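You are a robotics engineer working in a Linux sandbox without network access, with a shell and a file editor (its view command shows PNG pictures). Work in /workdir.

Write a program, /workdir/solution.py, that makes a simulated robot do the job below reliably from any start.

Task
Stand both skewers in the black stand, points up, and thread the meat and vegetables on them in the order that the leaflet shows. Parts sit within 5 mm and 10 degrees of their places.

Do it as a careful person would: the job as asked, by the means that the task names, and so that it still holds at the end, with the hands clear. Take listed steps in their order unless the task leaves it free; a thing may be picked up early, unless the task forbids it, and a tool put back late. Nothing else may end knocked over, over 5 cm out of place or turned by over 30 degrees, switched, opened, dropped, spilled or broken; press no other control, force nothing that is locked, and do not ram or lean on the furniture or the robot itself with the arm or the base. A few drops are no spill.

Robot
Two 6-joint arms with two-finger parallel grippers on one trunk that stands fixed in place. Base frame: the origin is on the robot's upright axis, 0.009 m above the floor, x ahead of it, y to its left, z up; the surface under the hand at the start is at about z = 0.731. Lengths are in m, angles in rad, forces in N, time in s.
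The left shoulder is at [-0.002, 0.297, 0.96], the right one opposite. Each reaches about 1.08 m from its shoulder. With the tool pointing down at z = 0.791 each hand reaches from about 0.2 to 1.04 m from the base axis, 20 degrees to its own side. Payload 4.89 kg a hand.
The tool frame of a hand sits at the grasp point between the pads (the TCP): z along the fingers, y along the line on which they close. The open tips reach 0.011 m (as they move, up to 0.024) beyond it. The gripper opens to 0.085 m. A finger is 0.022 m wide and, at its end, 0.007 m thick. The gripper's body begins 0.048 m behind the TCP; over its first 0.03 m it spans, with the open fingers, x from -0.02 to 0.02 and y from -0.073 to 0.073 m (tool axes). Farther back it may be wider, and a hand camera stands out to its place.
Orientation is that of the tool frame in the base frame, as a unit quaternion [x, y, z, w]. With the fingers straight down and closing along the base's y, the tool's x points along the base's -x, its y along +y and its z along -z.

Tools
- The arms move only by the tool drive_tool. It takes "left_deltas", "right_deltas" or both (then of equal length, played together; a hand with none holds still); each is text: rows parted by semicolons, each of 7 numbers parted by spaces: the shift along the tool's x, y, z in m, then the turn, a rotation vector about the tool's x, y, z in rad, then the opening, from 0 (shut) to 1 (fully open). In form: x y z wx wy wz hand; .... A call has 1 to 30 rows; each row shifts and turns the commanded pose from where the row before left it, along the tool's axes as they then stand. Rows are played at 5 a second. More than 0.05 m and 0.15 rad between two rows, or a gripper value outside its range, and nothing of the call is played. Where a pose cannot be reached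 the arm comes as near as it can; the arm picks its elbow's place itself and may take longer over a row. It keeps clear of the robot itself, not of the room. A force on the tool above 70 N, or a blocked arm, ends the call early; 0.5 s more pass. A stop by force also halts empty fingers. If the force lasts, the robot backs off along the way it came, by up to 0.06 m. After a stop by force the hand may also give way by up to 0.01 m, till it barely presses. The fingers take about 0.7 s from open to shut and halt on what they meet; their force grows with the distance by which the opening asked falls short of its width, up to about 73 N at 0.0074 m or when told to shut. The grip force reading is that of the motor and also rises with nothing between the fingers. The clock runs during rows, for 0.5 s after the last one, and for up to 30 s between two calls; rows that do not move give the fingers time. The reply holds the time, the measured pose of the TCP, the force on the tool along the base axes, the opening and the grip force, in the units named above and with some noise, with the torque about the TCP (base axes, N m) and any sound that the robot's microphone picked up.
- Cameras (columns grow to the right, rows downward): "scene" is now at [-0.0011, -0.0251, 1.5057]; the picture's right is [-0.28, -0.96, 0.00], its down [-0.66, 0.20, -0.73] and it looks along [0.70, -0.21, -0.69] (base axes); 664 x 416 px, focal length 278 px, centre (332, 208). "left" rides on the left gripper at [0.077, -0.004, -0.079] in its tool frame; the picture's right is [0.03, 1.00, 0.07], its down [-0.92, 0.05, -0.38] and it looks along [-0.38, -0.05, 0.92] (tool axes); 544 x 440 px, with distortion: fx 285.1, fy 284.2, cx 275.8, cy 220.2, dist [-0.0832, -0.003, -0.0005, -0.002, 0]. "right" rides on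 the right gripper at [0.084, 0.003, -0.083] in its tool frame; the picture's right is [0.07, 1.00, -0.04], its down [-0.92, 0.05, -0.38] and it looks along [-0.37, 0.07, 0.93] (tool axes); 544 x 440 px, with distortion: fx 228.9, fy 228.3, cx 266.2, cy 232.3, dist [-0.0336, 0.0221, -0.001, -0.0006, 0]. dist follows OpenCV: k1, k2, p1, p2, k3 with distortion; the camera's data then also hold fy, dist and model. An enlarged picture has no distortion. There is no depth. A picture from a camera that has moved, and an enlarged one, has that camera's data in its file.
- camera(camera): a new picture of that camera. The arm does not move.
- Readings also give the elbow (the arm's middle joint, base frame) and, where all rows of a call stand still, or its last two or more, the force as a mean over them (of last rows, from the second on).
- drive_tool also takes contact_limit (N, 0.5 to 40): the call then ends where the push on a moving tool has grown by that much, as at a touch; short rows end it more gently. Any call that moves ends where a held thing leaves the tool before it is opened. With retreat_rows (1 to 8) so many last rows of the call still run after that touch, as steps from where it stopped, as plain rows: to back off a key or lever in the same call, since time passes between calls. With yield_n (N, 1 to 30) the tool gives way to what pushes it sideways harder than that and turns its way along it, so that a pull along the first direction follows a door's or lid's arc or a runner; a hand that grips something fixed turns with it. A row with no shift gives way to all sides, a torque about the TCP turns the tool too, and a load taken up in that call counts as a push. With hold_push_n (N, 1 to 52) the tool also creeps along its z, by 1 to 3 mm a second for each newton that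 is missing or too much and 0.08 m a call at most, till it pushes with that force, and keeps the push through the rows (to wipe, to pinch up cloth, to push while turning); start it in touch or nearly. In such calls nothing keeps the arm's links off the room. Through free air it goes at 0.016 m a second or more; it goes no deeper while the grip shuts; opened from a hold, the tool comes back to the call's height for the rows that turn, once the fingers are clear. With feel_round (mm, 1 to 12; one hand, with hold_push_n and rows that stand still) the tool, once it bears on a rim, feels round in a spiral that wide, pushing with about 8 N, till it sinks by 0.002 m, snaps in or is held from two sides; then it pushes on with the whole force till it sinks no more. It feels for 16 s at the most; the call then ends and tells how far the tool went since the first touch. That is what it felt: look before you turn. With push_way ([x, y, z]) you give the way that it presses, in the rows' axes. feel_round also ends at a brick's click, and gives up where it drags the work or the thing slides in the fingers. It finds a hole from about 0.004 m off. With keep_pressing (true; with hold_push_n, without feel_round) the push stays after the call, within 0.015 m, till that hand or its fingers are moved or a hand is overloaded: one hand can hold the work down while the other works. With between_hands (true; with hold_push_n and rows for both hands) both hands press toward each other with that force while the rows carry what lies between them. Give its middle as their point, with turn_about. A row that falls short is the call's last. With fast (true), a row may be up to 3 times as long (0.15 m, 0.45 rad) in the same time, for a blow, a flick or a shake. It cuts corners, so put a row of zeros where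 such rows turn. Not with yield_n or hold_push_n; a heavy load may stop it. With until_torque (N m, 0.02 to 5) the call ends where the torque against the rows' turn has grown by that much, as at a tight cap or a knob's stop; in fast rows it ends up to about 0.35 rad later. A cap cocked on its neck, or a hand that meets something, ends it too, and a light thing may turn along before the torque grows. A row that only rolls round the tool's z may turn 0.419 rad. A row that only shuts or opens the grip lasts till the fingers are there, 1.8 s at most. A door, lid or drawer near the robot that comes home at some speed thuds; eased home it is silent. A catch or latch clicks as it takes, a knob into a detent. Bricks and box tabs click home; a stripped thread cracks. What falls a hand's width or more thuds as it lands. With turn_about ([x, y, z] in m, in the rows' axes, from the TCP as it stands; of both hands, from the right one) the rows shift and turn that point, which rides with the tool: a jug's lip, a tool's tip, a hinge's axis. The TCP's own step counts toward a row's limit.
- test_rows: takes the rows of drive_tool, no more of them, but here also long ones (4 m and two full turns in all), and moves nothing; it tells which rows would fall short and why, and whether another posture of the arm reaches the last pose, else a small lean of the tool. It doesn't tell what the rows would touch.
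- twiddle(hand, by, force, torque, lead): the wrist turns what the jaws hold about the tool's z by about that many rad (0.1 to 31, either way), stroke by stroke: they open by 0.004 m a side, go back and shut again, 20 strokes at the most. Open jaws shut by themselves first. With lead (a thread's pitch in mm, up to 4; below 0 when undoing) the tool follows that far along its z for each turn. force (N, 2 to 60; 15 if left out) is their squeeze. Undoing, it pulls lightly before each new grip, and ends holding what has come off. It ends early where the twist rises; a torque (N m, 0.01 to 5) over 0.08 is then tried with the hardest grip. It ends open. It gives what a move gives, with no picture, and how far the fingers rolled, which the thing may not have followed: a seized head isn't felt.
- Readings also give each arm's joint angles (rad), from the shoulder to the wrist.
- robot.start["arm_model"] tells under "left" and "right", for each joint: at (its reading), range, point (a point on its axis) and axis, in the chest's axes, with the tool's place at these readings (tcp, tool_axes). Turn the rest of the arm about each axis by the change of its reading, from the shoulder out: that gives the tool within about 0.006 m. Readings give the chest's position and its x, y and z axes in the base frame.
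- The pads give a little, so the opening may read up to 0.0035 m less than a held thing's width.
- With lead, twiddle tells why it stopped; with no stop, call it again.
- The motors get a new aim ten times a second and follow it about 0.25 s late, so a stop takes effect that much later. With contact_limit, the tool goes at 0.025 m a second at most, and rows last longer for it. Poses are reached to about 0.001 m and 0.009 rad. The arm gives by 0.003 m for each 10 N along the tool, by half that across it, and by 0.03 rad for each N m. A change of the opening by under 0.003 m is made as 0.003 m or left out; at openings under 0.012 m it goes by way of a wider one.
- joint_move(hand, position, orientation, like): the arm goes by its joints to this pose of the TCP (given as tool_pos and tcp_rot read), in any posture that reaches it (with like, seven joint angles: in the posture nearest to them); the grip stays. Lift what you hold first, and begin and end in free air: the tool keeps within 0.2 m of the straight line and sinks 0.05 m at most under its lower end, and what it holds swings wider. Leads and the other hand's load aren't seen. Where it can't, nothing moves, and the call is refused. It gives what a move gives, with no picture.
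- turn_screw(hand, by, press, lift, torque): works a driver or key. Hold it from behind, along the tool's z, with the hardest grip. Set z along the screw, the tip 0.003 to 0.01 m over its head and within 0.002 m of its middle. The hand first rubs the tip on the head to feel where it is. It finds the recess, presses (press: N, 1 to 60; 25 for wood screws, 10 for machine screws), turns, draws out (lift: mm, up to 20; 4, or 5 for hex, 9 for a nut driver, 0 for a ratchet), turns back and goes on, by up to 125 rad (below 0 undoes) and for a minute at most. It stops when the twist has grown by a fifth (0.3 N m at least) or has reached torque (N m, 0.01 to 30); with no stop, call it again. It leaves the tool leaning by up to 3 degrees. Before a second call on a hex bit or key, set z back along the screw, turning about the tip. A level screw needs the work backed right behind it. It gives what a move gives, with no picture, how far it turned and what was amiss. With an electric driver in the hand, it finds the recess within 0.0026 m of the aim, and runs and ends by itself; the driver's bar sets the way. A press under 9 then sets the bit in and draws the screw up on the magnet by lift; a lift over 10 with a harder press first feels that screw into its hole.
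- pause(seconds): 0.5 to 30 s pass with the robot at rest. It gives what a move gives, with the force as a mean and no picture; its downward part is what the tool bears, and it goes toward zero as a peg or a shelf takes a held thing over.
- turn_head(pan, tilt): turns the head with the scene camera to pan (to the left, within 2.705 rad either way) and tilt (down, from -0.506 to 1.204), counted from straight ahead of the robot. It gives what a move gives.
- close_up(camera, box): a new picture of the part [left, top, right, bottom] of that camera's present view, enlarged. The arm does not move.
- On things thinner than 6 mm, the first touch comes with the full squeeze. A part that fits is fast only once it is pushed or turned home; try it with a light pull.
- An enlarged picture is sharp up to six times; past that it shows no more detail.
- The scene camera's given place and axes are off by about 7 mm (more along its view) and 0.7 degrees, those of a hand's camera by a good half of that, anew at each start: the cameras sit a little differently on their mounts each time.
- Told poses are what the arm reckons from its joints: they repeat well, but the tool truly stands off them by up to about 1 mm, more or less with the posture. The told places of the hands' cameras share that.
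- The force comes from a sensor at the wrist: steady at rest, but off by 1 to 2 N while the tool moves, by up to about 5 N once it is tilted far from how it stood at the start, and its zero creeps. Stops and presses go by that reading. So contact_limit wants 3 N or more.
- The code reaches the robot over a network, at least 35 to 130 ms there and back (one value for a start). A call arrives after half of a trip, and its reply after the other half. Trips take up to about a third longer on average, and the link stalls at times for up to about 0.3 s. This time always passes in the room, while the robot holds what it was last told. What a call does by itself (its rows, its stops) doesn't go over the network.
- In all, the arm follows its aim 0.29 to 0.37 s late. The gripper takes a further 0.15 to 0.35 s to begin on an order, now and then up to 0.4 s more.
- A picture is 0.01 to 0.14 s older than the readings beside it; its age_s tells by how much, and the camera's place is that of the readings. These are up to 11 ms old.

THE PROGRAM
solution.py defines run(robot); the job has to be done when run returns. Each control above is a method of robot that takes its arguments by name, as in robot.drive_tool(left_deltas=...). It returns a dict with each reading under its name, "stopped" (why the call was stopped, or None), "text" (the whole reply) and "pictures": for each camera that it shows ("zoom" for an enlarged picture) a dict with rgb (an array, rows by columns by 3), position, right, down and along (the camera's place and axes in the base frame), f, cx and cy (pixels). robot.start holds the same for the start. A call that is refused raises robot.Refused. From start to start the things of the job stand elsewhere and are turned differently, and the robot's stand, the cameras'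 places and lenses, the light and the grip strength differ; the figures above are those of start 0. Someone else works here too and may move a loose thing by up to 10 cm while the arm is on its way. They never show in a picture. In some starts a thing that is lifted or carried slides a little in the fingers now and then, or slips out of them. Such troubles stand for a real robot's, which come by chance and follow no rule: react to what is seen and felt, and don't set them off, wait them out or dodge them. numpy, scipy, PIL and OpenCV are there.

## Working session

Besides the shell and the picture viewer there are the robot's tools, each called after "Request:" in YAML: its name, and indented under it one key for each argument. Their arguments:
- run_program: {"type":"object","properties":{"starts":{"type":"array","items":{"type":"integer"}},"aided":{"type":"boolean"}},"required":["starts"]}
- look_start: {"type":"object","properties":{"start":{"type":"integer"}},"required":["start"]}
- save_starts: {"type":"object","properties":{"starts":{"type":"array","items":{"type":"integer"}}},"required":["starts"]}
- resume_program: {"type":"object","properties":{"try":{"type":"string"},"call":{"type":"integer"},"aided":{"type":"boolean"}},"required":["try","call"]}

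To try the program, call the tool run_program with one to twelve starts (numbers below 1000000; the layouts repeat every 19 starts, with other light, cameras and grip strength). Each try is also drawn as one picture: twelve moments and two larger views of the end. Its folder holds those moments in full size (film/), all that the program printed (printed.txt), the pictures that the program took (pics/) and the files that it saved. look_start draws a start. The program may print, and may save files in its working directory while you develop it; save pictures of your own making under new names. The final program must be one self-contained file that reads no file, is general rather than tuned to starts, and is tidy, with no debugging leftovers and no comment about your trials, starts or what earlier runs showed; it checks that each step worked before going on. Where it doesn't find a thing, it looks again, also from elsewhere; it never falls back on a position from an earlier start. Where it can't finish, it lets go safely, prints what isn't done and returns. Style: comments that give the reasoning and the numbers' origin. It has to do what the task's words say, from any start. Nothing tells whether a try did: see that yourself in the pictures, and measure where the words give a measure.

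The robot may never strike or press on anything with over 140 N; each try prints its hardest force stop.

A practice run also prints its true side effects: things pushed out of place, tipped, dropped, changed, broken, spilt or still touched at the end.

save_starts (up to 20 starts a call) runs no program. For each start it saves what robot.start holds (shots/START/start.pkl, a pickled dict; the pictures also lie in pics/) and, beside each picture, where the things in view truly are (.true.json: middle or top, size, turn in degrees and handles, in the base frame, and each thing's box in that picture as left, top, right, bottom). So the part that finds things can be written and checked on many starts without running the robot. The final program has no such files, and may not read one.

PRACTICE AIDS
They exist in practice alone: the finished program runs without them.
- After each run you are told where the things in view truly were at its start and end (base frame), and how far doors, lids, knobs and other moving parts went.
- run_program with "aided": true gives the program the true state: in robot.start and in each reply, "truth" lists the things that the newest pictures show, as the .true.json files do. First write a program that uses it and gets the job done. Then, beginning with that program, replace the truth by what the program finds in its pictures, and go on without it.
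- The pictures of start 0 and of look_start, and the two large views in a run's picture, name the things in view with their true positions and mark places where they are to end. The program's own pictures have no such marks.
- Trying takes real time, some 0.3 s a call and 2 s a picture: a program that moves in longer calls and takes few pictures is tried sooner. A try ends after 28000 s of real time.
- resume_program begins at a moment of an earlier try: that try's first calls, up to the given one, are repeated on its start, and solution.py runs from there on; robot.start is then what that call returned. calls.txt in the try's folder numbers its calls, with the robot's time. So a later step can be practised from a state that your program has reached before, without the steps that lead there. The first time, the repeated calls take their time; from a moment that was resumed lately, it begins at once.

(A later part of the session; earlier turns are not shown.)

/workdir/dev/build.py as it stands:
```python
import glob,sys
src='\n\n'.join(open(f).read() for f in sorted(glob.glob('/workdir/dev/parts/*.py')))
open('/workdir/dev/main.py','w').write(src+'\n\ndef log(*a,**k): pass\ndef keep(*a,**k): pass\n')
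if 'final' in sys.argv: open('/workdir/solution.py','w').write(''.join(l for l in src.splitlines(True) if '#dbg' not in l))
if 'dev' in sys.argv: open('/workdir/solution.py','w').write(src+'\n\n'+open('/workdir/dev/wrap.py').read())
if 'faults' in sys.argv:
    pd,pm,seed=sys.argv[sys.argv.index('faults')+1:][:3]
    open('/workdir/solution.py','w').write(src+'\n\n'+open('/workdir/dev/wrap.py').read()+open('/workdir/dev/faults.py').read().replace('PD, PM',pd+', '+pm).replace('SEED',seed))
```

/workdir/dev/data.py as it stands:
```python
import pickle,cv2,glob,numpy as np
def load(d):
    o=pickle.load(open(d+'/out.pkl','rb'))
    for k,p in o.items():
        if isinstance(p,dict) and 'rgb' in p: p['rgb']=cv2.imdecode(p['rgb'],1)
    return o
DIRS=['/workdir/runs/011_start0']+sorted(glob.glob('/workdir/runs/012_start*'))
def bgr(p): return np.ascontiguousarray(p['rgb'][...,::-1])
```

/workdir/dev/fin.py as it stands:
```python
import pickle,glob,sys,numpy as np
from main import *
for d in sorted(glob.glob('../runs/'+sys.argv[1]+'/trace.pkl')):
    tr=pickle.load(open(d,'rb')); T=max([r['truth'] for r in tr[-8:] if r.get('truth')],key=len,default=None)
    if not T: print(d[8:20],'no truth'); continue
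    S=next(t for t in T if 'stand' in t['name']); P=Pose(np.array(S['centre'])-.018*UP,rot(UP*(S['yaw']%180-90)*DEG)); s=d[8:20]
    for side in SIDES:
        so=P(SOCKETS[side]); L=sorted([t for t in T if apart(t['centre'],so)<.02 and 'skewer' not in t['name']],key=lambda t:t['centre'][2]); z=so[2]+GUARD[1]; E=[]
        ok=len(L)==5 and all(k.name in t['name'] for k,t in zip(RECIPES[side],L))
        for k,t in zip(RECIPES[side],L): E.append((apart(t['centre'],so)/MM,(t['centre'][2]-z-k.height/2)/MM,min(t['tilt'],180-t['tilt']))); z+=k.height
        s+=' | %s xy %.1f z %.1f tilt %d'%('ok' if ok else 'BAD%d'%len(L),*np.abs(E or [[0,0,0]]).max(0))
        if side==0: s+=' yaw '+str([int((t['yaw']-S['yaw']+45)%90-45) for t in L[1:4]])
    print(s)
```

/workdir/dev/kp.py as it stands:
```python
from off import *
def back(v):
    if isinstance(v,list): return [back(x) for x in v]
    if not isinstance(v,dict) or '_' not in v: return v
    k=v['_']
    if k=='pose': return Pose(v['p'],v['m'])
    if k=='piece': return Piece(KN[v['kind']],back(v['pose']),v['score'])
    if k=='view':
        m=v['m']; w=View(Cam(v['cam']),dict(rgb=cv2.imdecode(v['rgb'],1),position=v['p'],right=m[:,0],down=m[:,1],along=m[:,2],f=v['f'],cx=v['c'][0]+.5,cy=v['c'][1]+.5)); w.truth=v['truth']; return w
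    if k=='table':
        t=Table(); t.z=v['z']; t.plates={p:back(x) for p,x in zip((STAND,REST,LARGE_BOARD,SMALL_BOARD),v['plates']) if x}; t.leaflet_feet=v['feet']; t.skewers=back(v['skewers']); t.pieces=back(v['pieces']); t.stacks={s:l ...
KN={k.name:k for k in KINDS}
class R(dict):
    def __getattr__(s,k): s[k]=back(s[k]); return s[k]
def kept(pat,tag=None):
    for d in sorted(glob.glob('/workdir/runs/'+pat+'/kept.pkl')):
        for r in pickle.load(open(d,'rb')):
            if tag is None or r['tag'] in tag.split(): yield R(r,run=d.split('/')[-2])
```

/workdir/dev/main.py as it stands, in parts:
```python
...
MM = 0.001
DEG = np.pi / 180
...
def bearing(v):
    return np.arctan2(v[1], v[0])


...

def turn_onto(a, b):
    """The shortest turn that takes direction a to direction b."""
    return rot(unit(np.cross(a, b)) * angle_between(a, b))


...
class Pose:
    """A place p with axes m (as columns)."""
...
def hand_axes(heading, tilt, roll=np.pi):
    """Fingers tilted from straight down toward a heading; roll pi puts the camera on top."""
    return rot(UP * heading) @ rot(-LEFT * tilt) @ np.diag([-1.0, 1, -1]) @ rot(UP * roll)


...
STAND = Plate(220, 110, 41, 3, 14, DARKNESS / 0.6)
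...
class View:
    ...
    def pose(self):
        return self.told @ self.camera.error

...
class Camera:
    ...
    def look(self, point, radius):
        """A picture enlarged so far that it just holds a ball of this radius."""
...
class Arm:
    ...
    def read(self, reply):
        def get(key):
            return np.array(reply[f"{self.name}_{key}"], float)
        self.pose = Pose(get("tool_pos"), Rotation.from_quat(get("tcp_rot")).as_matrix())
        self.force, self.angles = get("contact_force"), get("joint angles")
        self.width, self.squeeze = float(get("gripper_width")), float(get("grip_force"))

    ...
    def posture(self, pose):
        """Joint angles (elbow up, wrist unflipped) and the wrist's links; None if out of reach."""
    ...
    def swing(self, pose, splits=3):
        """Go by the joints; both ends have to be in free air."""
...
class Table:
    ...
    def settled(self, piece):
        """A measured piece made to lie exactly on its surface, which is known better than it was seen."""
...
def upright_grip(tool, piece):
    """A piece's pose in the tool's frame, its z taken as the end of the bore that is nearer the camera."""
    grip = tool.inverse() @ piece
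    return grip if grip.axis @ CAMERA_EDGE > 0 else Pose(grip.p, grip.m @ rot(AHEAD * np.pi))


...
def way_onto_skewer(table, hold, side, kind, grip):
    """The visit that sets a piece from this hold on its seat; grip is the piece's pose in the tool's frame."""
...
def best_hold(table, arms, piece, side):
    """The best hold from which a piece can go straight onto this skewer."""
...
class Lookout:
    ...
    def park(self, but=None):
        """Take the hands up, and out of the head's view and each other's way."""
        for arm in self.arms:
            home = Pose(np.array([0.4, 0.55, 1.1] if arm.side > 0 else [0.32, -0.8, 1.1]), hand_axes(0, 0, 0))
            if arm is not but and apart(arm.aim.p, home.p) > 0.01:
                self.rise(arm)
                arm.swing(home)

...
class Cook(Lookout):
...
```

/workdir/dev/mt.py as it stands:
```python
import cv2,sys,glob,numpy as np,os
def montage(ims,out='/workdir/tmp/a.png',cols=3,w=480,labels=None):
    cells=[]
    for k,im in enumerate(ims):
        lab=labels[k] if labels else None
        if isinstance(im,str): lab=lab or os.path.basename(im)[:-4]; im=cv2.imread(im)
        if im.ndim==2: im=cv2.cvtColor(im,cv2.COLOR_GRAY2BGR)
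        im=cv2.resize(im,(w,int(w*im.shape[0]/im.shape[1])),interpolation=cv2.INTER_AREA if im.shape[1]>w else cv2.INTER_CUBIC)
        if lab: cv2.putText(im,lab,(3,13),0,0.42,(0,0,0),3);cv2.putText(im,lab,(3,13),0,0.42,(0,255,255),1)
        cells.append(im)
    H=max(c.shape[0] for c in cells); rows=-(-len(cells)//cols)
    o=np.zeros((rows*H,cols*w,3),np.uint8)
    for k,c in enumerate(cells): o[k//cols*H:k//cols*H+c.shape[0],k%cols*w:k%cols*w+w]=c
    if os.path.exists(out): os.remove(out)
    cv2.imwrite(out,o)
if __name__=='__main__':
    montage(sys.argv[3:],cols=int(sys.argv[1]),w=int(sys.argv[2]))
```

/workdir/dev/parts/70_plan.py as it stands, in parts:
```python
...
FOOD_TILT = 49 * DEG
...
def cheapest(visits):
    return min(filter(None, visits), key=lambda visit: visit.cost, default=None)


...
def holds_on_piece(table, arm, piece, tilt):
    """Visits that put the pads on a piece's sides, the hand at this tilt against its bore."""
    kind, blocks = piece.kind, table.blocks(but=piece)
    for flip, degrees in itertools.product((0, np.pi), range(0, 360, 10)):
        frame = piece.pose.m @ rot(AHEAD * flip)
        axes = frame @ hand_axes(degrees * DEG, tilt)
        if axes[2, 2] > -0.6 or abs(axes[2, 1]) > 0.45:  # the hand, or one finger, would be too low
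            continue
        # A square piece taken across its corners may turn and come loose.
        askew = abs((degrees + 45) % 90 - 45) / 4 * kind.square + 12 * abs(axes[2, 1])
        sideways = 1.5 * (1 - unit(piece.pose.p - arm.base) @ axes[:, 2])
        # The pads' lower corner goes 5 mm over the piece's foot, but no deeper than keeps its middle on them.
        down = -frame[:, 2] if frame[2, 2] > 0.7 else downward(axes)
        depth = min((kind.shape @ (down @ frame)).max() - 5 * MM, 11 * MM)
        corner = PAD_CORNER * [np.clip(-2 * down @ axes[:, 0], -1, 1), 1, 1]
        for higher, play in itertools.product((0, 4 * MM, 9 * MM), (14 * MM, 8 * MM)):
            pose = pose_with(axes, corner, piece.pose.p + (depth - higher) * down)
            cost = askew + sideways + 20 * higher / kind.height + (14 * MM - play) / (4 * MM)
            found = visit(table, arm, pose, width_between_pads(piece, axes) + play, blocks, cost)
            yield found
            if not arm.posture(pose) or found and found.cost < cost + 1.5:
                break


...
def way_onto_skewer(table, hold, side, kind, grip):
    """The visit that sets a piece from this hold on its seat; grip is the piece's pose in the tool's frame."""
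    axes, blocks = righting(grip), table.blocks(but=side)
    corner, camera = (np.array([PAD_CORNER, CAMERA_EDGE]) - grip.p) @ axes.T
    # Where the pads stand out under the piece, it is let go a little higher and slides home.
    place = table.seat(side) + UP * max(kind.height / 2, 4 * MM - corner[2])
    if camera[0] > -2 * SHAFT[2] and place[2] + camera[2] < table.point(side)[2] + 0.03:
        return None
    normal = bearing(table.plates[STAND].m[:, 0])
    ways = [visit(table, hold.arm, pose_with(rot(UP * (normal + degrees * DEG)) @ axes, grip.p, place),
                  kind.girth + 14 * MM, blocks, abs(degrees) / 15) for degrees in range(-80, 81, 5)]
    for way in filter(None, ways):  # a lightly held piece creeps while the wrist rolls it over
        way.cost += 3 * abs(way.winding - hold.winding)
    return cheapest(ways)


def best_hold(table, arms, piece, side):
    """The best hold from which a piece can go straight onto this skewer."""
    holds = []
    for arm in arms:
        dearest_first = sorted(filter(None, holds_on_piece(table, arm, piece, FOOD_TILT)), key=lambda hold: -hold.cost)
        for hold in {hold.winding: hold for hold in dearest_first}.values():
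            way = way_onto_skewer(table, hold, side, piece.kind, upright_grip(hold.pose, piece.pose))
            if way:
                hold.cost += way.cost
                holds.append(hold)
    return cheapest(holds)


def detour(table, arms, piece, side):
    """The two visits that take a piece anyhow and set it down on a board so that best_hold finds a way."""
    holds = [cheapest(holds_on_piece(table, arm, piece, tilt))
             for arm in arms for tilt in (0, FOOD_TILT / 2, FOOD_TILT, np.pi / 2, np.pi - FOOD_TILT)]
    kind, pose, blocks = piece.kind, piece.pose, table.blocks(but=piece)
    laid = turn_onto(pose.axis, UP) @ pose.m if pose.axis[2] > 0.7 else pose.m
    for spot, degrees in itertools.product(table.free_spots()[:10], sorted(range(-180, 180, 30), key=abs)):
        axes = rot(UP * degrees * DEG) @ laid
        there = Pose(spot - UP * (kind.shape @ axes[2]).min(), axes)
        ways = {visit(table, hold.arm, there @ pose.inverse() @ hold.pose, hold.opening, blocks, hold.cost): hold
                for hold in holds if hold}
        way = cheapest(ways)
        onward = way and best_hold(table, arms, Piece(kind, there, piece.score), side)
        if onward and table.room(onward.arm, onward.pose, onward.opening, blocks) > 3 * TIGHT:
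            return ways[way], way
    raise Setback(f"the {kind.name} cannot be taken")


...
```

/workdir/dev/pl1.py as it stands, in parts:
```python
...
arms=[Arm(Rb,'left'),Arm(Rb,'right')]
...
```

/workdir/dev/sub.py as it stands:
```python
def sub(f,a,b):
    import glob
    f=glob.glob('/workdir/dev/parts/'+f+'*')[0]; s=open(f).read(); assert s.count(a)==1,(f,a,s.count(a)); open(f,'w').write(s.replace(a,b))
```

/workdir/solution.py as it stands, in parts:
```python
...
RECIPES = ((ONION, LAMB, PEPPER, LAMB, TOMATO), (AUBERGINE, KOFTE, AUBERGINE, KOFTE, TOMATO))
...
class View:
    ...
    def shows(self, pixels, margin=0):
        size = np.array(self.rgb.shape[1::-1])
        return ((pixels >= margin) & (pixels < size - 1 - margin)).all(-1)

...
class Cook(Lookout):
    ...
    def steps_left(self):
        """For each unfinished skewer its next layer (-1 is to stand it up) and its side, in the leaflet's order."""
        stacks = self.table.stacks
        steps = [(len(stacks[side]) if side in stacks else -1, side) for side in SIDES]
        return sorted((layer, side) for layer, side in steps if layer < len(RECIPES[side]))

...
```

```bash
cd /workdir/dev && python build.py final && python mt.py 2 760 ../runs/043*/leaf*.png
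```

```text
[ WARN:0@0.005] global loadsave.cpp:275 findDecoder imread_('../runs/043*/leaf*.png'): can't open/read file: check file path/integrity
Traceback (most recent call last):
  File "/workdir/dev/mt.py", line 17, in <module>
    montage(sys.argv[3:],cols=int(sys.argv[1]),w=int(sys.argv[2]))
    ~~~~~~~^^^^^^^^^^^^^^^^^^^^^^^^^^^^^^^^^^^^^^^^^^^^^^^^^^^^^^^
  File "/workdir/dev/mt.py", line 7, in montage
    if im.ndim==2: im=cv2.cvtColor(im,cv2.COLOR_GRAY2BGR)
       ^^^^^^^
AttributeError: 'NoneType' object has no attribute 'ndim'
```

View /workdir/tmp/a.png

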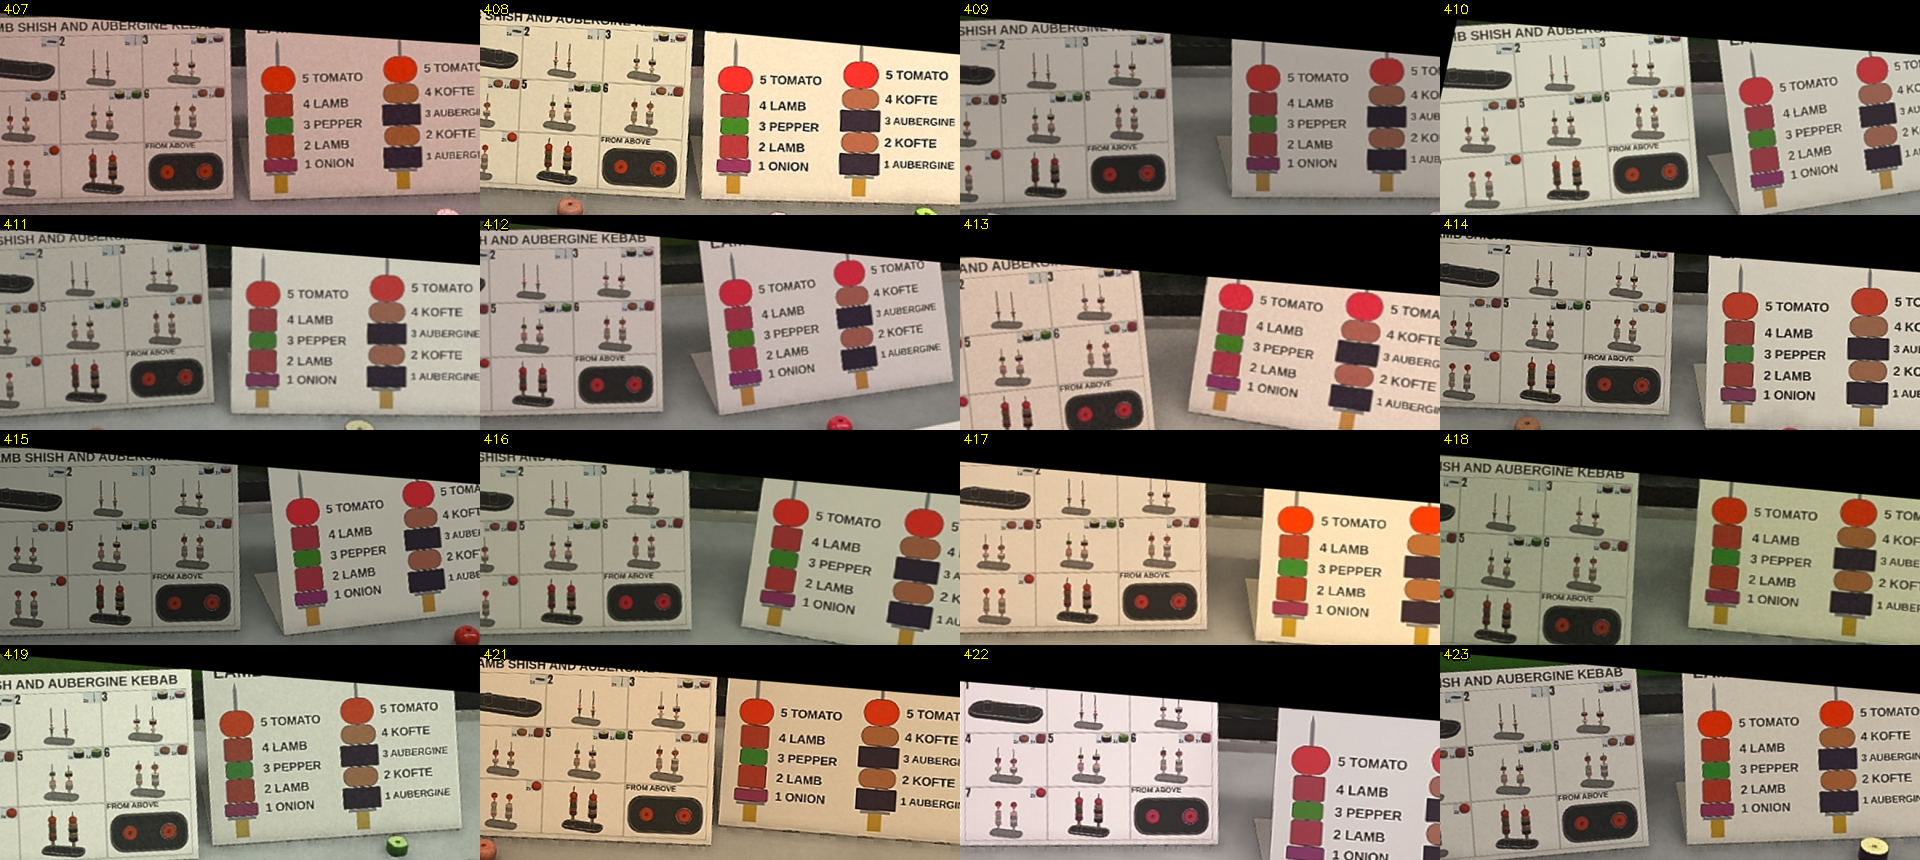

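```bash
cd /workdir/dev && cat > yw.py <<'E'
from kp import *
from pl1 import arms
import os,main
if not os.path.exists('yw.pkl'):
    C=[];seen=set()
    for d in sorted(glob.glob('../runs/03[569]*')+glob.glob('../runs/040*')):
        n=int(d.split('start')[1])
        if n%19 in seen: continue
        seen.add(n%19)
        for r in pickle.load(open(d+'/kept.pkl','rb')):
            if r['tag']=='survey': T=r['table']
            if r['tag']=='inspect' and r['piece']['score']>.45 and len(T['stacks'])==2: C.append(dict(run=n,table=T,piece=r['piece']))
    pickle.dump(C,open('yw.pkl','wb'))
C=[R(r) for r in pickle.load(open('yw.pkl','rb'))]
last=None;t0=time.time()
for r in C:
    p=r.table.settled(r.piece)
    if not p.kind.square: continue
    if r['run']!=last: print(); print(r['run'],end=' '); last=r['run']
    h=best_hold(r.table,arms,p,0)
    if not h: print('[detour]',end=' '); continue
    g=upright_grip(h.pose,p.pose); w=way_onto_skewer(r.table,h,0,p.kind,g); n=bearing(r.table.plates[STAND].m[:,0])
    y=((bearing((w.pose@g).m[:,0])-n)/DEG+45)%90-45; hd=(bearing(w.pose.axis)-n)/DEG
    print('[%s %s yaw%4.0f head%4.0f c%3.0f%s]'%(p.kind.name[0],h.arm.name[0],y,hd,h.cost,' W' if w.winding!=h.winding else '  '),end=' ')
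print(time.time()-t0)
E
python yw.py
```

```text
300 [l r yaw -10 head   0 c  3  ] [p r yaw  25 head  25 c  2  ] [l r yaw   0 head   0 c  0  ] 
301 [l r yaw  15 head  15 c  1  ] [p r yaw  15 head  15 c  1  ] [l r yaw  15 head  15 c  1  ] 
302 [l r yaw  15 head  15 c  2  ] [p r yaw  15 head  15 c  2  ] [l r yaw -10 head -10 c  1  ] 
303 [l r yaw   5 head  15 c  4  ] [p r yaw  25 head  15 c  8  ] [l r yaw -10 head -10 c  1  ] 
304 [l r yaw   0 head  -0 c  1  ] [p r yaw -10 head  -0 c  8 W] [l l yaw  -0 head   0 c  1  ] 
305 [l r yaw   0 head   0 c  0  ] [p r yaw  -0 head  -0 c  0  ] [l l yaw  -5 head  -5 c  8 W] 
307 [l l yaw -40 head -40 c  4  ] [p r yaw  -5 head  -5 c  1  ] [l r yaw  -5 head  -5 c  1  ] 
308 [l r yaw  -0 head  -0 c  1  ] [p r yaw  30 head  30 c  2  ] [l r yaw   0 head   0 c  0  ] 
309 [l l yaw -10 head   0 c  3  ] [p r yaw  25 head  25 c  2  ] [l r yaw -10 head   0 c  9  ] [l r yaw -10 head   0 c  9  ] 
310 [l l yaw  -5 head -15 c  4  ] [p r yaw   0 head   0 c  1  ] [l l yaw -15 head -15 c  1  ] [l l yaw -15 head -15 c  1  ] [l l yaw -15 head -15 c  1  ] 
311 [l r yaw  25 head  35 c  5  ] [p r yaw   0 head   0 c  0  ] [l l yaw -10 head  -0 c  4  ] 
313 [l r yaw  25 head  15 c  6  ] [p r yaw  15 head  15 c  1  ] [l r yaw  15 head  15 c  1  ] 
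106 [l l yaw -20 head  -0 c  5  ] [p r yaw  -5 head  -5 c  9 W] [l l yaw   0 head   0 c  1  ] 
306 [l r yaw -10 head -10 c  2  ] [p r yaw  15 head  15 c  1  ] [l r yaw -10 head -10 c  1  ] 
312 [l l yaw   0 head  -0 c  1  ] [p r yaw  30 head  30 c  3  ] [l r yaw   0 head   0 c  2  ] 
314 [l r yaw   0 head   0 c  0  ] [p r yaw  30 head  30 c  4  ] [l r yaw  -0 head   0 c  1  ] 
316 [l r yaw   0 head   0 c  0  ] [p r yaw  10 head   0 c  3  ] [l l yaw   5 head   5 c  1  ] 
317 [l l yaw -20 head -20 c  2  ] [p r yaw  -0 head  -0 c  1  ] [l r yaw   0 head   0 c  1  ] 
318 [l r yaw  20 head  20 c  1  ] [p r yaw   5 head  -5 c  3  ] [l r yaw -15 head  -5 c  3  ] 33.39976191520691
```

```bash
cd /workdir/dev && python - <<'E'
from sub import sub
sub('10','''def turn_onto(a, b):''','''def off_square(angle):
    """How far an angle is from the nearest multiple of a right angle."""
    return abs((angle + np.pi / 4) % (np.pi / 2) - np.pi / 4)


def turn_onto(a, b):''')
sub('70','''        # A square piece taken across its corners may turn and come loose.
        askew = abs((degrees + 45) % 90 - 45) / 4 * kind.square + 12 * abs(axes[2, 1])
''','''        # Taken across its corners a piece may turn and come loose, the more so the farther they stand out.
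        askew = 5 * off_square(degrees * DEG) * (kind.radius - kind.shape[:, 0].max()) / MM + 12 * abs(axes[2, 1])
''')
s=open('parts/70_plan.py').read()
a=s.index('    for way in filter(None, ways):  # a lightly'); b=s.index('def detour')
s=s[:a]+'''    for way in filter(None, ways):
        way.cost += 3 * abs(way.winding - hold.winding)  # a lightly held piece creeps while the wrist rolls it over
        if kind.square:  # the leaflet shows it square to the stand
            way.cost += max(off_square(bearing(way.pose.m @ grip.m[:, 0]) - normal) / DEG - 2, 0)
    return cheapest(ways)


def best_hold(table, arms, piece, side):
    """The best hold from which a piece can go straight onto this skewer."""
    best, least = None, np.inf
    holds = [hold for arm in arms for hold in holds_on_piece(table, arm, piece, FOOD_TILT) if hold]
    for hold in sorted(holds, key=lambda hold: hold.cost):
        way = hold.cost < least and way_onto_skewer(table, hold, side, piece.kind, upright_grip(hold.pose, piece.pose))
        if way and hold.cost + way.cost < least:
            best, least = hold, hold.cost + way.cost
    return best


'''+s[b:]
open('parts/70_plan.py','w').write(s)
E
python build.py; python yw.py
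```

```text
300 [l r yaw   0 head  -0 c  3  ] [p r yaw   0 head  -0 c  1 W] [l r yaw   0 head   0 c  0  ] 
301 [l r yaw   5 head  15 c  3  ] [p l yaw   0 head   0 c  1  ] [l l yaw  -0 head  -0 c  1  ] 
302 [l r yaw  -0 head -10 c  7  ] [p l yaw  -0 head -10 c  3  ] [l r yaw   0 head -10 c  3  ] 
303 [l r yaw   5 head  15 c  3  ] [p r yaw   0 head  40 c  5  ] [l r yaw   0 head -10 c  4  ] 
304 [l r yaw   0 head  -0 c  1  ] [p r yaw   0 head  10 c  3 W] [l l yaw  -0 head   0 c  0  ] 
305 [l r yaw   0 head   0 c  0  ] [p r yaw  -0 head  -0 c  0  ] [l l yaw   0 head   0 c  5 W] 
307 [l l yaw   0 head   0 c  1 W] [p l yaw  -0 head   0 c  0  ] [l r yaw  -5 head  -5 c  1  ] 
308 [l r yaw  -0 head  -0 c  1  ] [p r yaw   0 head   0 c  3  ] [l r yaw   0 head   0 c  0  ] 
309 [l r yaw   0 head   0 c  4  ] [p r yaw  -0 head  30 c  4  ] [l l yaw  -0 head -10 c  8 W] [l l yaw   0 head -10 c  8 W] 
310 [l l yaw  -5 head -15 c  3  ] [p r yaw   0 head   0 c  1  ] [l l yaw   0 head  10 c  4  ] [l l yaw   0 head  10 c  4  ] [l l yaw   0 head  10 c  4  ] 
311 [l r yaw   0 head  10 c  7  ] [p r yaw   0 head   0 c  0  ] [l l yaw   0 head  10 c  3  ] 
313 [l l yaw   0 head -10 c  5  ] [p r yaw   0 head  20 c  3  ] [l r yaw  -0 head -10 c  4  ] 
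106 [l l yaw   0 head  20 c  6  ] [p l yaw   0 head   0 c  7 W] [l l yaw   0 head   0 c  1  ] 
306 [l r yaw   0 head -10 c  5  ] [p r yaw  -0 head  20 c  2  ] [l l yaw   0 head   0 c  0  ] 
312 [l l yaw   0 head  -0 c  1  ] [p r yaw   0 head  -0 c  1 W] [l r yaw   0 head   0 c  2  ] 
314 [l r yaw   0 head   0 c  0  ] [p r yaw   0 head  30 c  4  ] [l r yaw  -0 head   0 c  1  ] 
316 [l r yaw   0 head   0 c  0  ] [p r yaw   0 head -10 c  1  ] [l l yaw   5 head   5 c  0  ] 
317 [l l yaw   0 head -20 c  6  ] [p r yaw  -0 head  -0 c  1  ] [l r yaw   0 head   0 c  1  ] 
318 [l r yaw   0 head  20 c  6  ] [p r yaw   0 head -10 c  1  ] [l l yaw  -0 head  10 c  3  ] 37.685319900512695
```

```bash
cd /workdir/dev && python - <<'E'
from sub import sub
sub('70','way.cost += 3 * abs(way.winding','way.cost += 5 * abs(way.winding')
E
python build.py; python yw.py | grep -c ' W'; python - <<'E'
from pl1 import *
for x in (.8,.85,.9):
  for hd in (-.9,-.6,.2):
    print(x,hd,bool(arms[0].posture(Pose(np.array([x,.08,.95]),hand_axes(hd,70*DEG)))),end='; ')
E
cp main.py ../solution.py && cat >> ../solution.py <<'E'

def run(robot):
    c = Cook(robot); c.park(); a = c.arms[1]
    a.swing(Pose(np.array([0.85, 0.05, 0.95]), hand_axes(0.2, 70 * DEG)))
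    for i, (y, h, r) in enumerate([(0.1, .13, .2), (0.12, .05, .06), (0.02, .05, .06), (0.12, .14, .06)]):
        v = a.camera.look(np.array([1.04 + h * .5, y, .732 + h * .866]), r); cv2.imwrite(f"leaf{i}.png", v.rgb[..., ::-1])
E
```

```text
2
0.8 -0.9 True; 0.8 -0.6 True; 0.8 0.2 True; 0.85 -0.9 True; 0.85 -0.6 True; 0.85 0.2 True; 0.9 -0.9 True; 0.9 -0.6 True; 0.9 0.2 True; 
```

Request:
run_program:
  starts: [423]
  aided: true

```text
start 423: the program ran to its end; ended at 12 s after 9 calls; force stops 0; side effects: none; picture: runs/044_start423/film.png
truly, at the start (base frame, m): skewer stand middle [0.894, -0.078, 0.75], turned -85.0 degrees; steel skewer middle [0.655, -0.106, 0.759], turned 174.0 degrees; steel skewer middle [0.713, -0.118, 0.759], turned 174.0 degrees; red onion round middle [0.753, -0.331, 0.75], turned 161.0 degrees; lamb cube middle [0.919, 0.083, 0.75], turned -19.0 degrees; green pepper chunk middle [0.916, -0.232, 0.742], turned 17.0 degrees; lamb cube middle [0.833, 0.235, 0.756], turned 179.0 degrees; aubergine round middle [0.998, -0.392, 0.745], turned 154.0 degrees; kofte ball middle [0.676, 0.062, 0.744], turned 158.0 degrees; aubergine round middle [0.712, -0.42, 0.745], turned -101.0 degrees; kofte ball middle [0.93, 0.297, 0.744], turned -80.0 degrees; small tomato middle [0.881, -0.456, 0.758], turned -32.0 degrees; meat board middle [0.82, 0.173, 0.737], turned -95.0 degrees; skewer rest middle [0.689, -0.088, 0.747], turned -101.0 degrees; vegetable board middle [0.838, -0.385, 0.737], turned -74.0 degrees
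truly, at the end (base frame, m): skewer stand middle [0.894, -0.078, 0.75], turned -85.0 degrees; steel skewer middle [0.655, -0.106, 0.759], turned 174.0 degrees; steel skewer middle [0.713, -0.118, 0.759], turned 174.0 degrees; red onion round middle [0.753, -0.331, 0.75], turned 161.0 degrees; lamb cube middle [0.919, 0.083, 0.75], turned -19.0 degrees; green pepper chunk middle [0.916, -0.232, 0.742], turned 17.0 degrees; lamb cube middle [0.833, 0.235, 0.756], turned 179.0 degrees; small tomato middle [0.862, -0.574, 0.748], turned 75.0 degrees; aubergine round middle [0.998, -0.392, 0.745], turned 154.0 degrees; kofte ball middle [0.676, 0.062, 0.744], turned 158.0 degrees; aubergine round middle [0.712, -0.42, 0.745], turned -101.0 degrees; kofte ball middle [0.93, 0.297, 0.744], turned -80.0 degrees; small tomato middle [0.881, -0.456, 0.758], turned -32.0 degrees; meat board middle [0.82, 0.173, 0.737], turned -95.0 degrees; kebab leaflet middle [1.089, 0.186, 0.864], turned -81.0 degrees; skewer rest middle [0.689, -0.088, 0.747], turned -101.0 degrees
```

```bash
cd /workdir/dev && python build.py final && python mt.py 2 700 ../runs/044*/leaf*.png
```

```text
(no output)
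```

View /workdir/tmp/a.png

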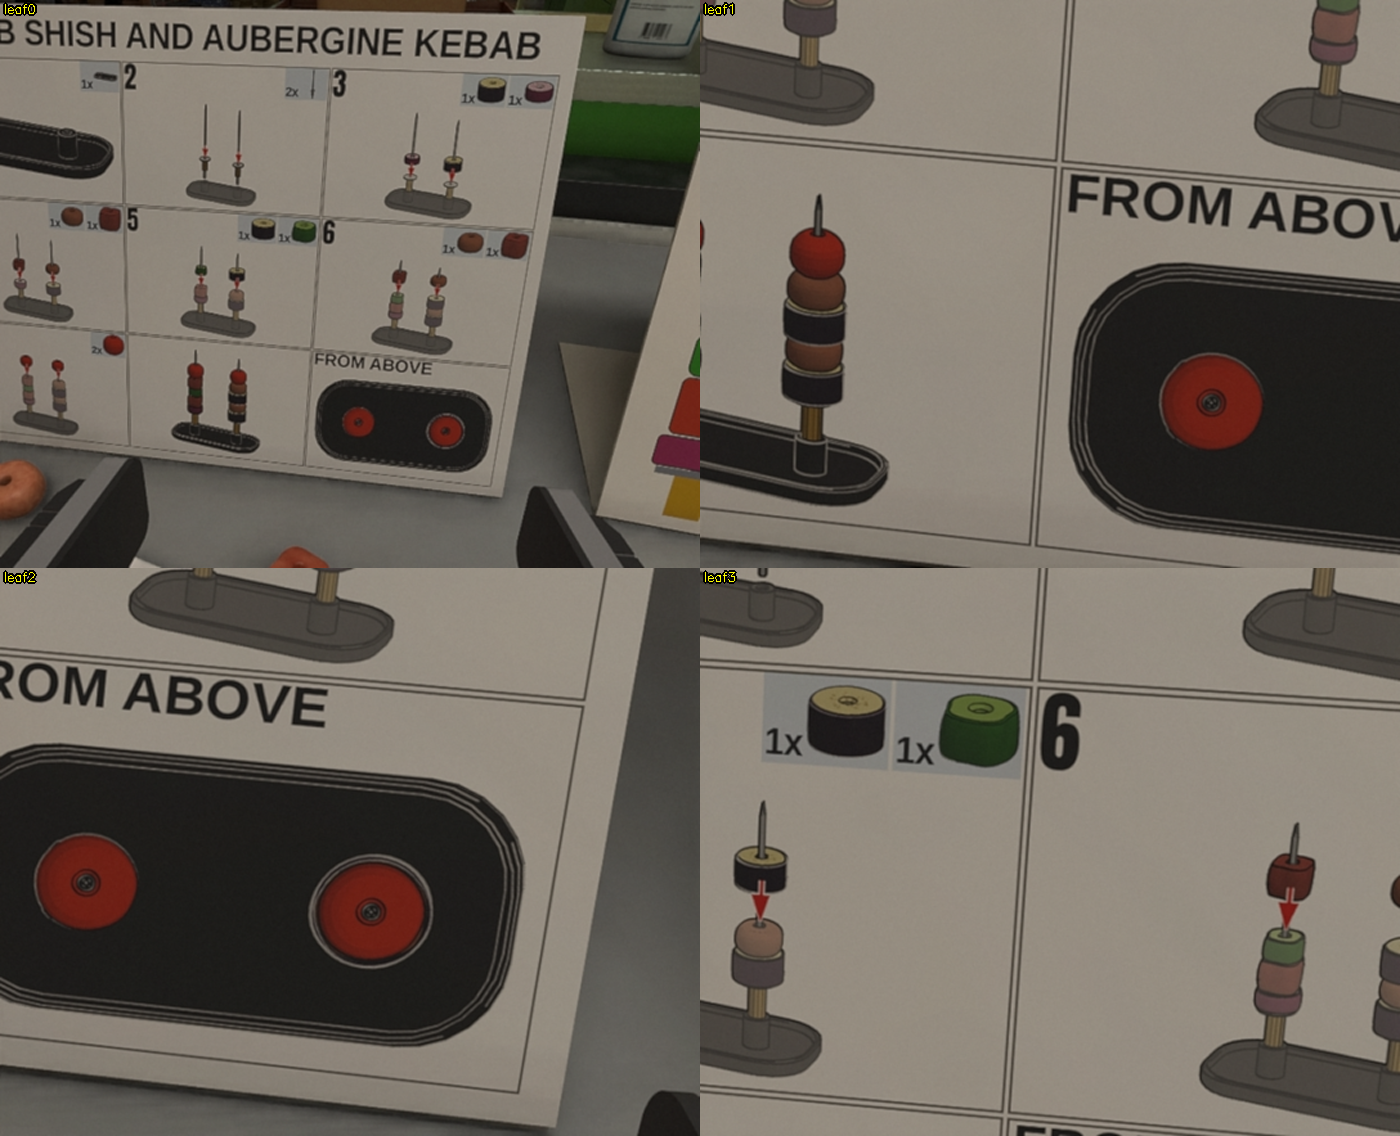

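```bash
cd /workdir/dev && python - <<'E'
from sub import sub
sub('10','''import collections
import contextlib''','''"""Stand two skewers in the stand and thread the meat and vegetables on them, as the leaflet shows.

The cameras are first set right against each other, since a bore leaves the shaft only about a
millimetre of play. Then each step begins with a look over the whole table, which finds the things
anew and shows whether the step before has worked. A hand's camera measures the next thing from close
by, the hand takes it, and it is measured once more in the fingers before it is put in its place.

Lengths are in m and angles in rad unless marked MM or DEG; places are in the base frame.
The sizes and colours of the things are measured from close pictures of them.
"""
import collections
import contextlib''')
sub('80','''    for layer, side in cook.steps_left():
        lacking = ", ".join(kind.name for kind in RECIPES[side][max(layer, 0):])
        print(f"Not done: the {('left', 'right')[side]} skewer {'is not in the stand and ' * (layer < 0)}lacks {lacking}.")
''','''    for layer, side in cook.steps_left():
        state = "is not in the stand and lacks" if layer < 0 else "lacks"
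        lacking = ", ".join(kind.name for kind in RECIPES[side][max(layer, 0):])
        print(f"Not done: the {('left', 'right')[side]} skewer {state} {lacking}.")
''')
E
python build.py final; awk 'length>120{print FILENAME": "FNR": "length}' ../solution.py; python - <<'E'
import ast,re,collections
src=open('/workdir/solution.py').read(); t=ast.parse(src)
names=[n.name for n in ast.walk(t) if isinstance(n,(ast.FunctionDef,ast.ClassDef))]+[x.id for n in t.body if isinstance(n,ast.Assign) for x in ast.walk(n.targets[0]) if isinstance(x,ast.Name)]
print('unused',[n for n in set(names) if len(re.findall(r'\b'+n+r'\b',src))<2 and not n.startswith('__')], len(src.splitlines()))
E
python build.py dev
```

```text
unused [] 1670
```

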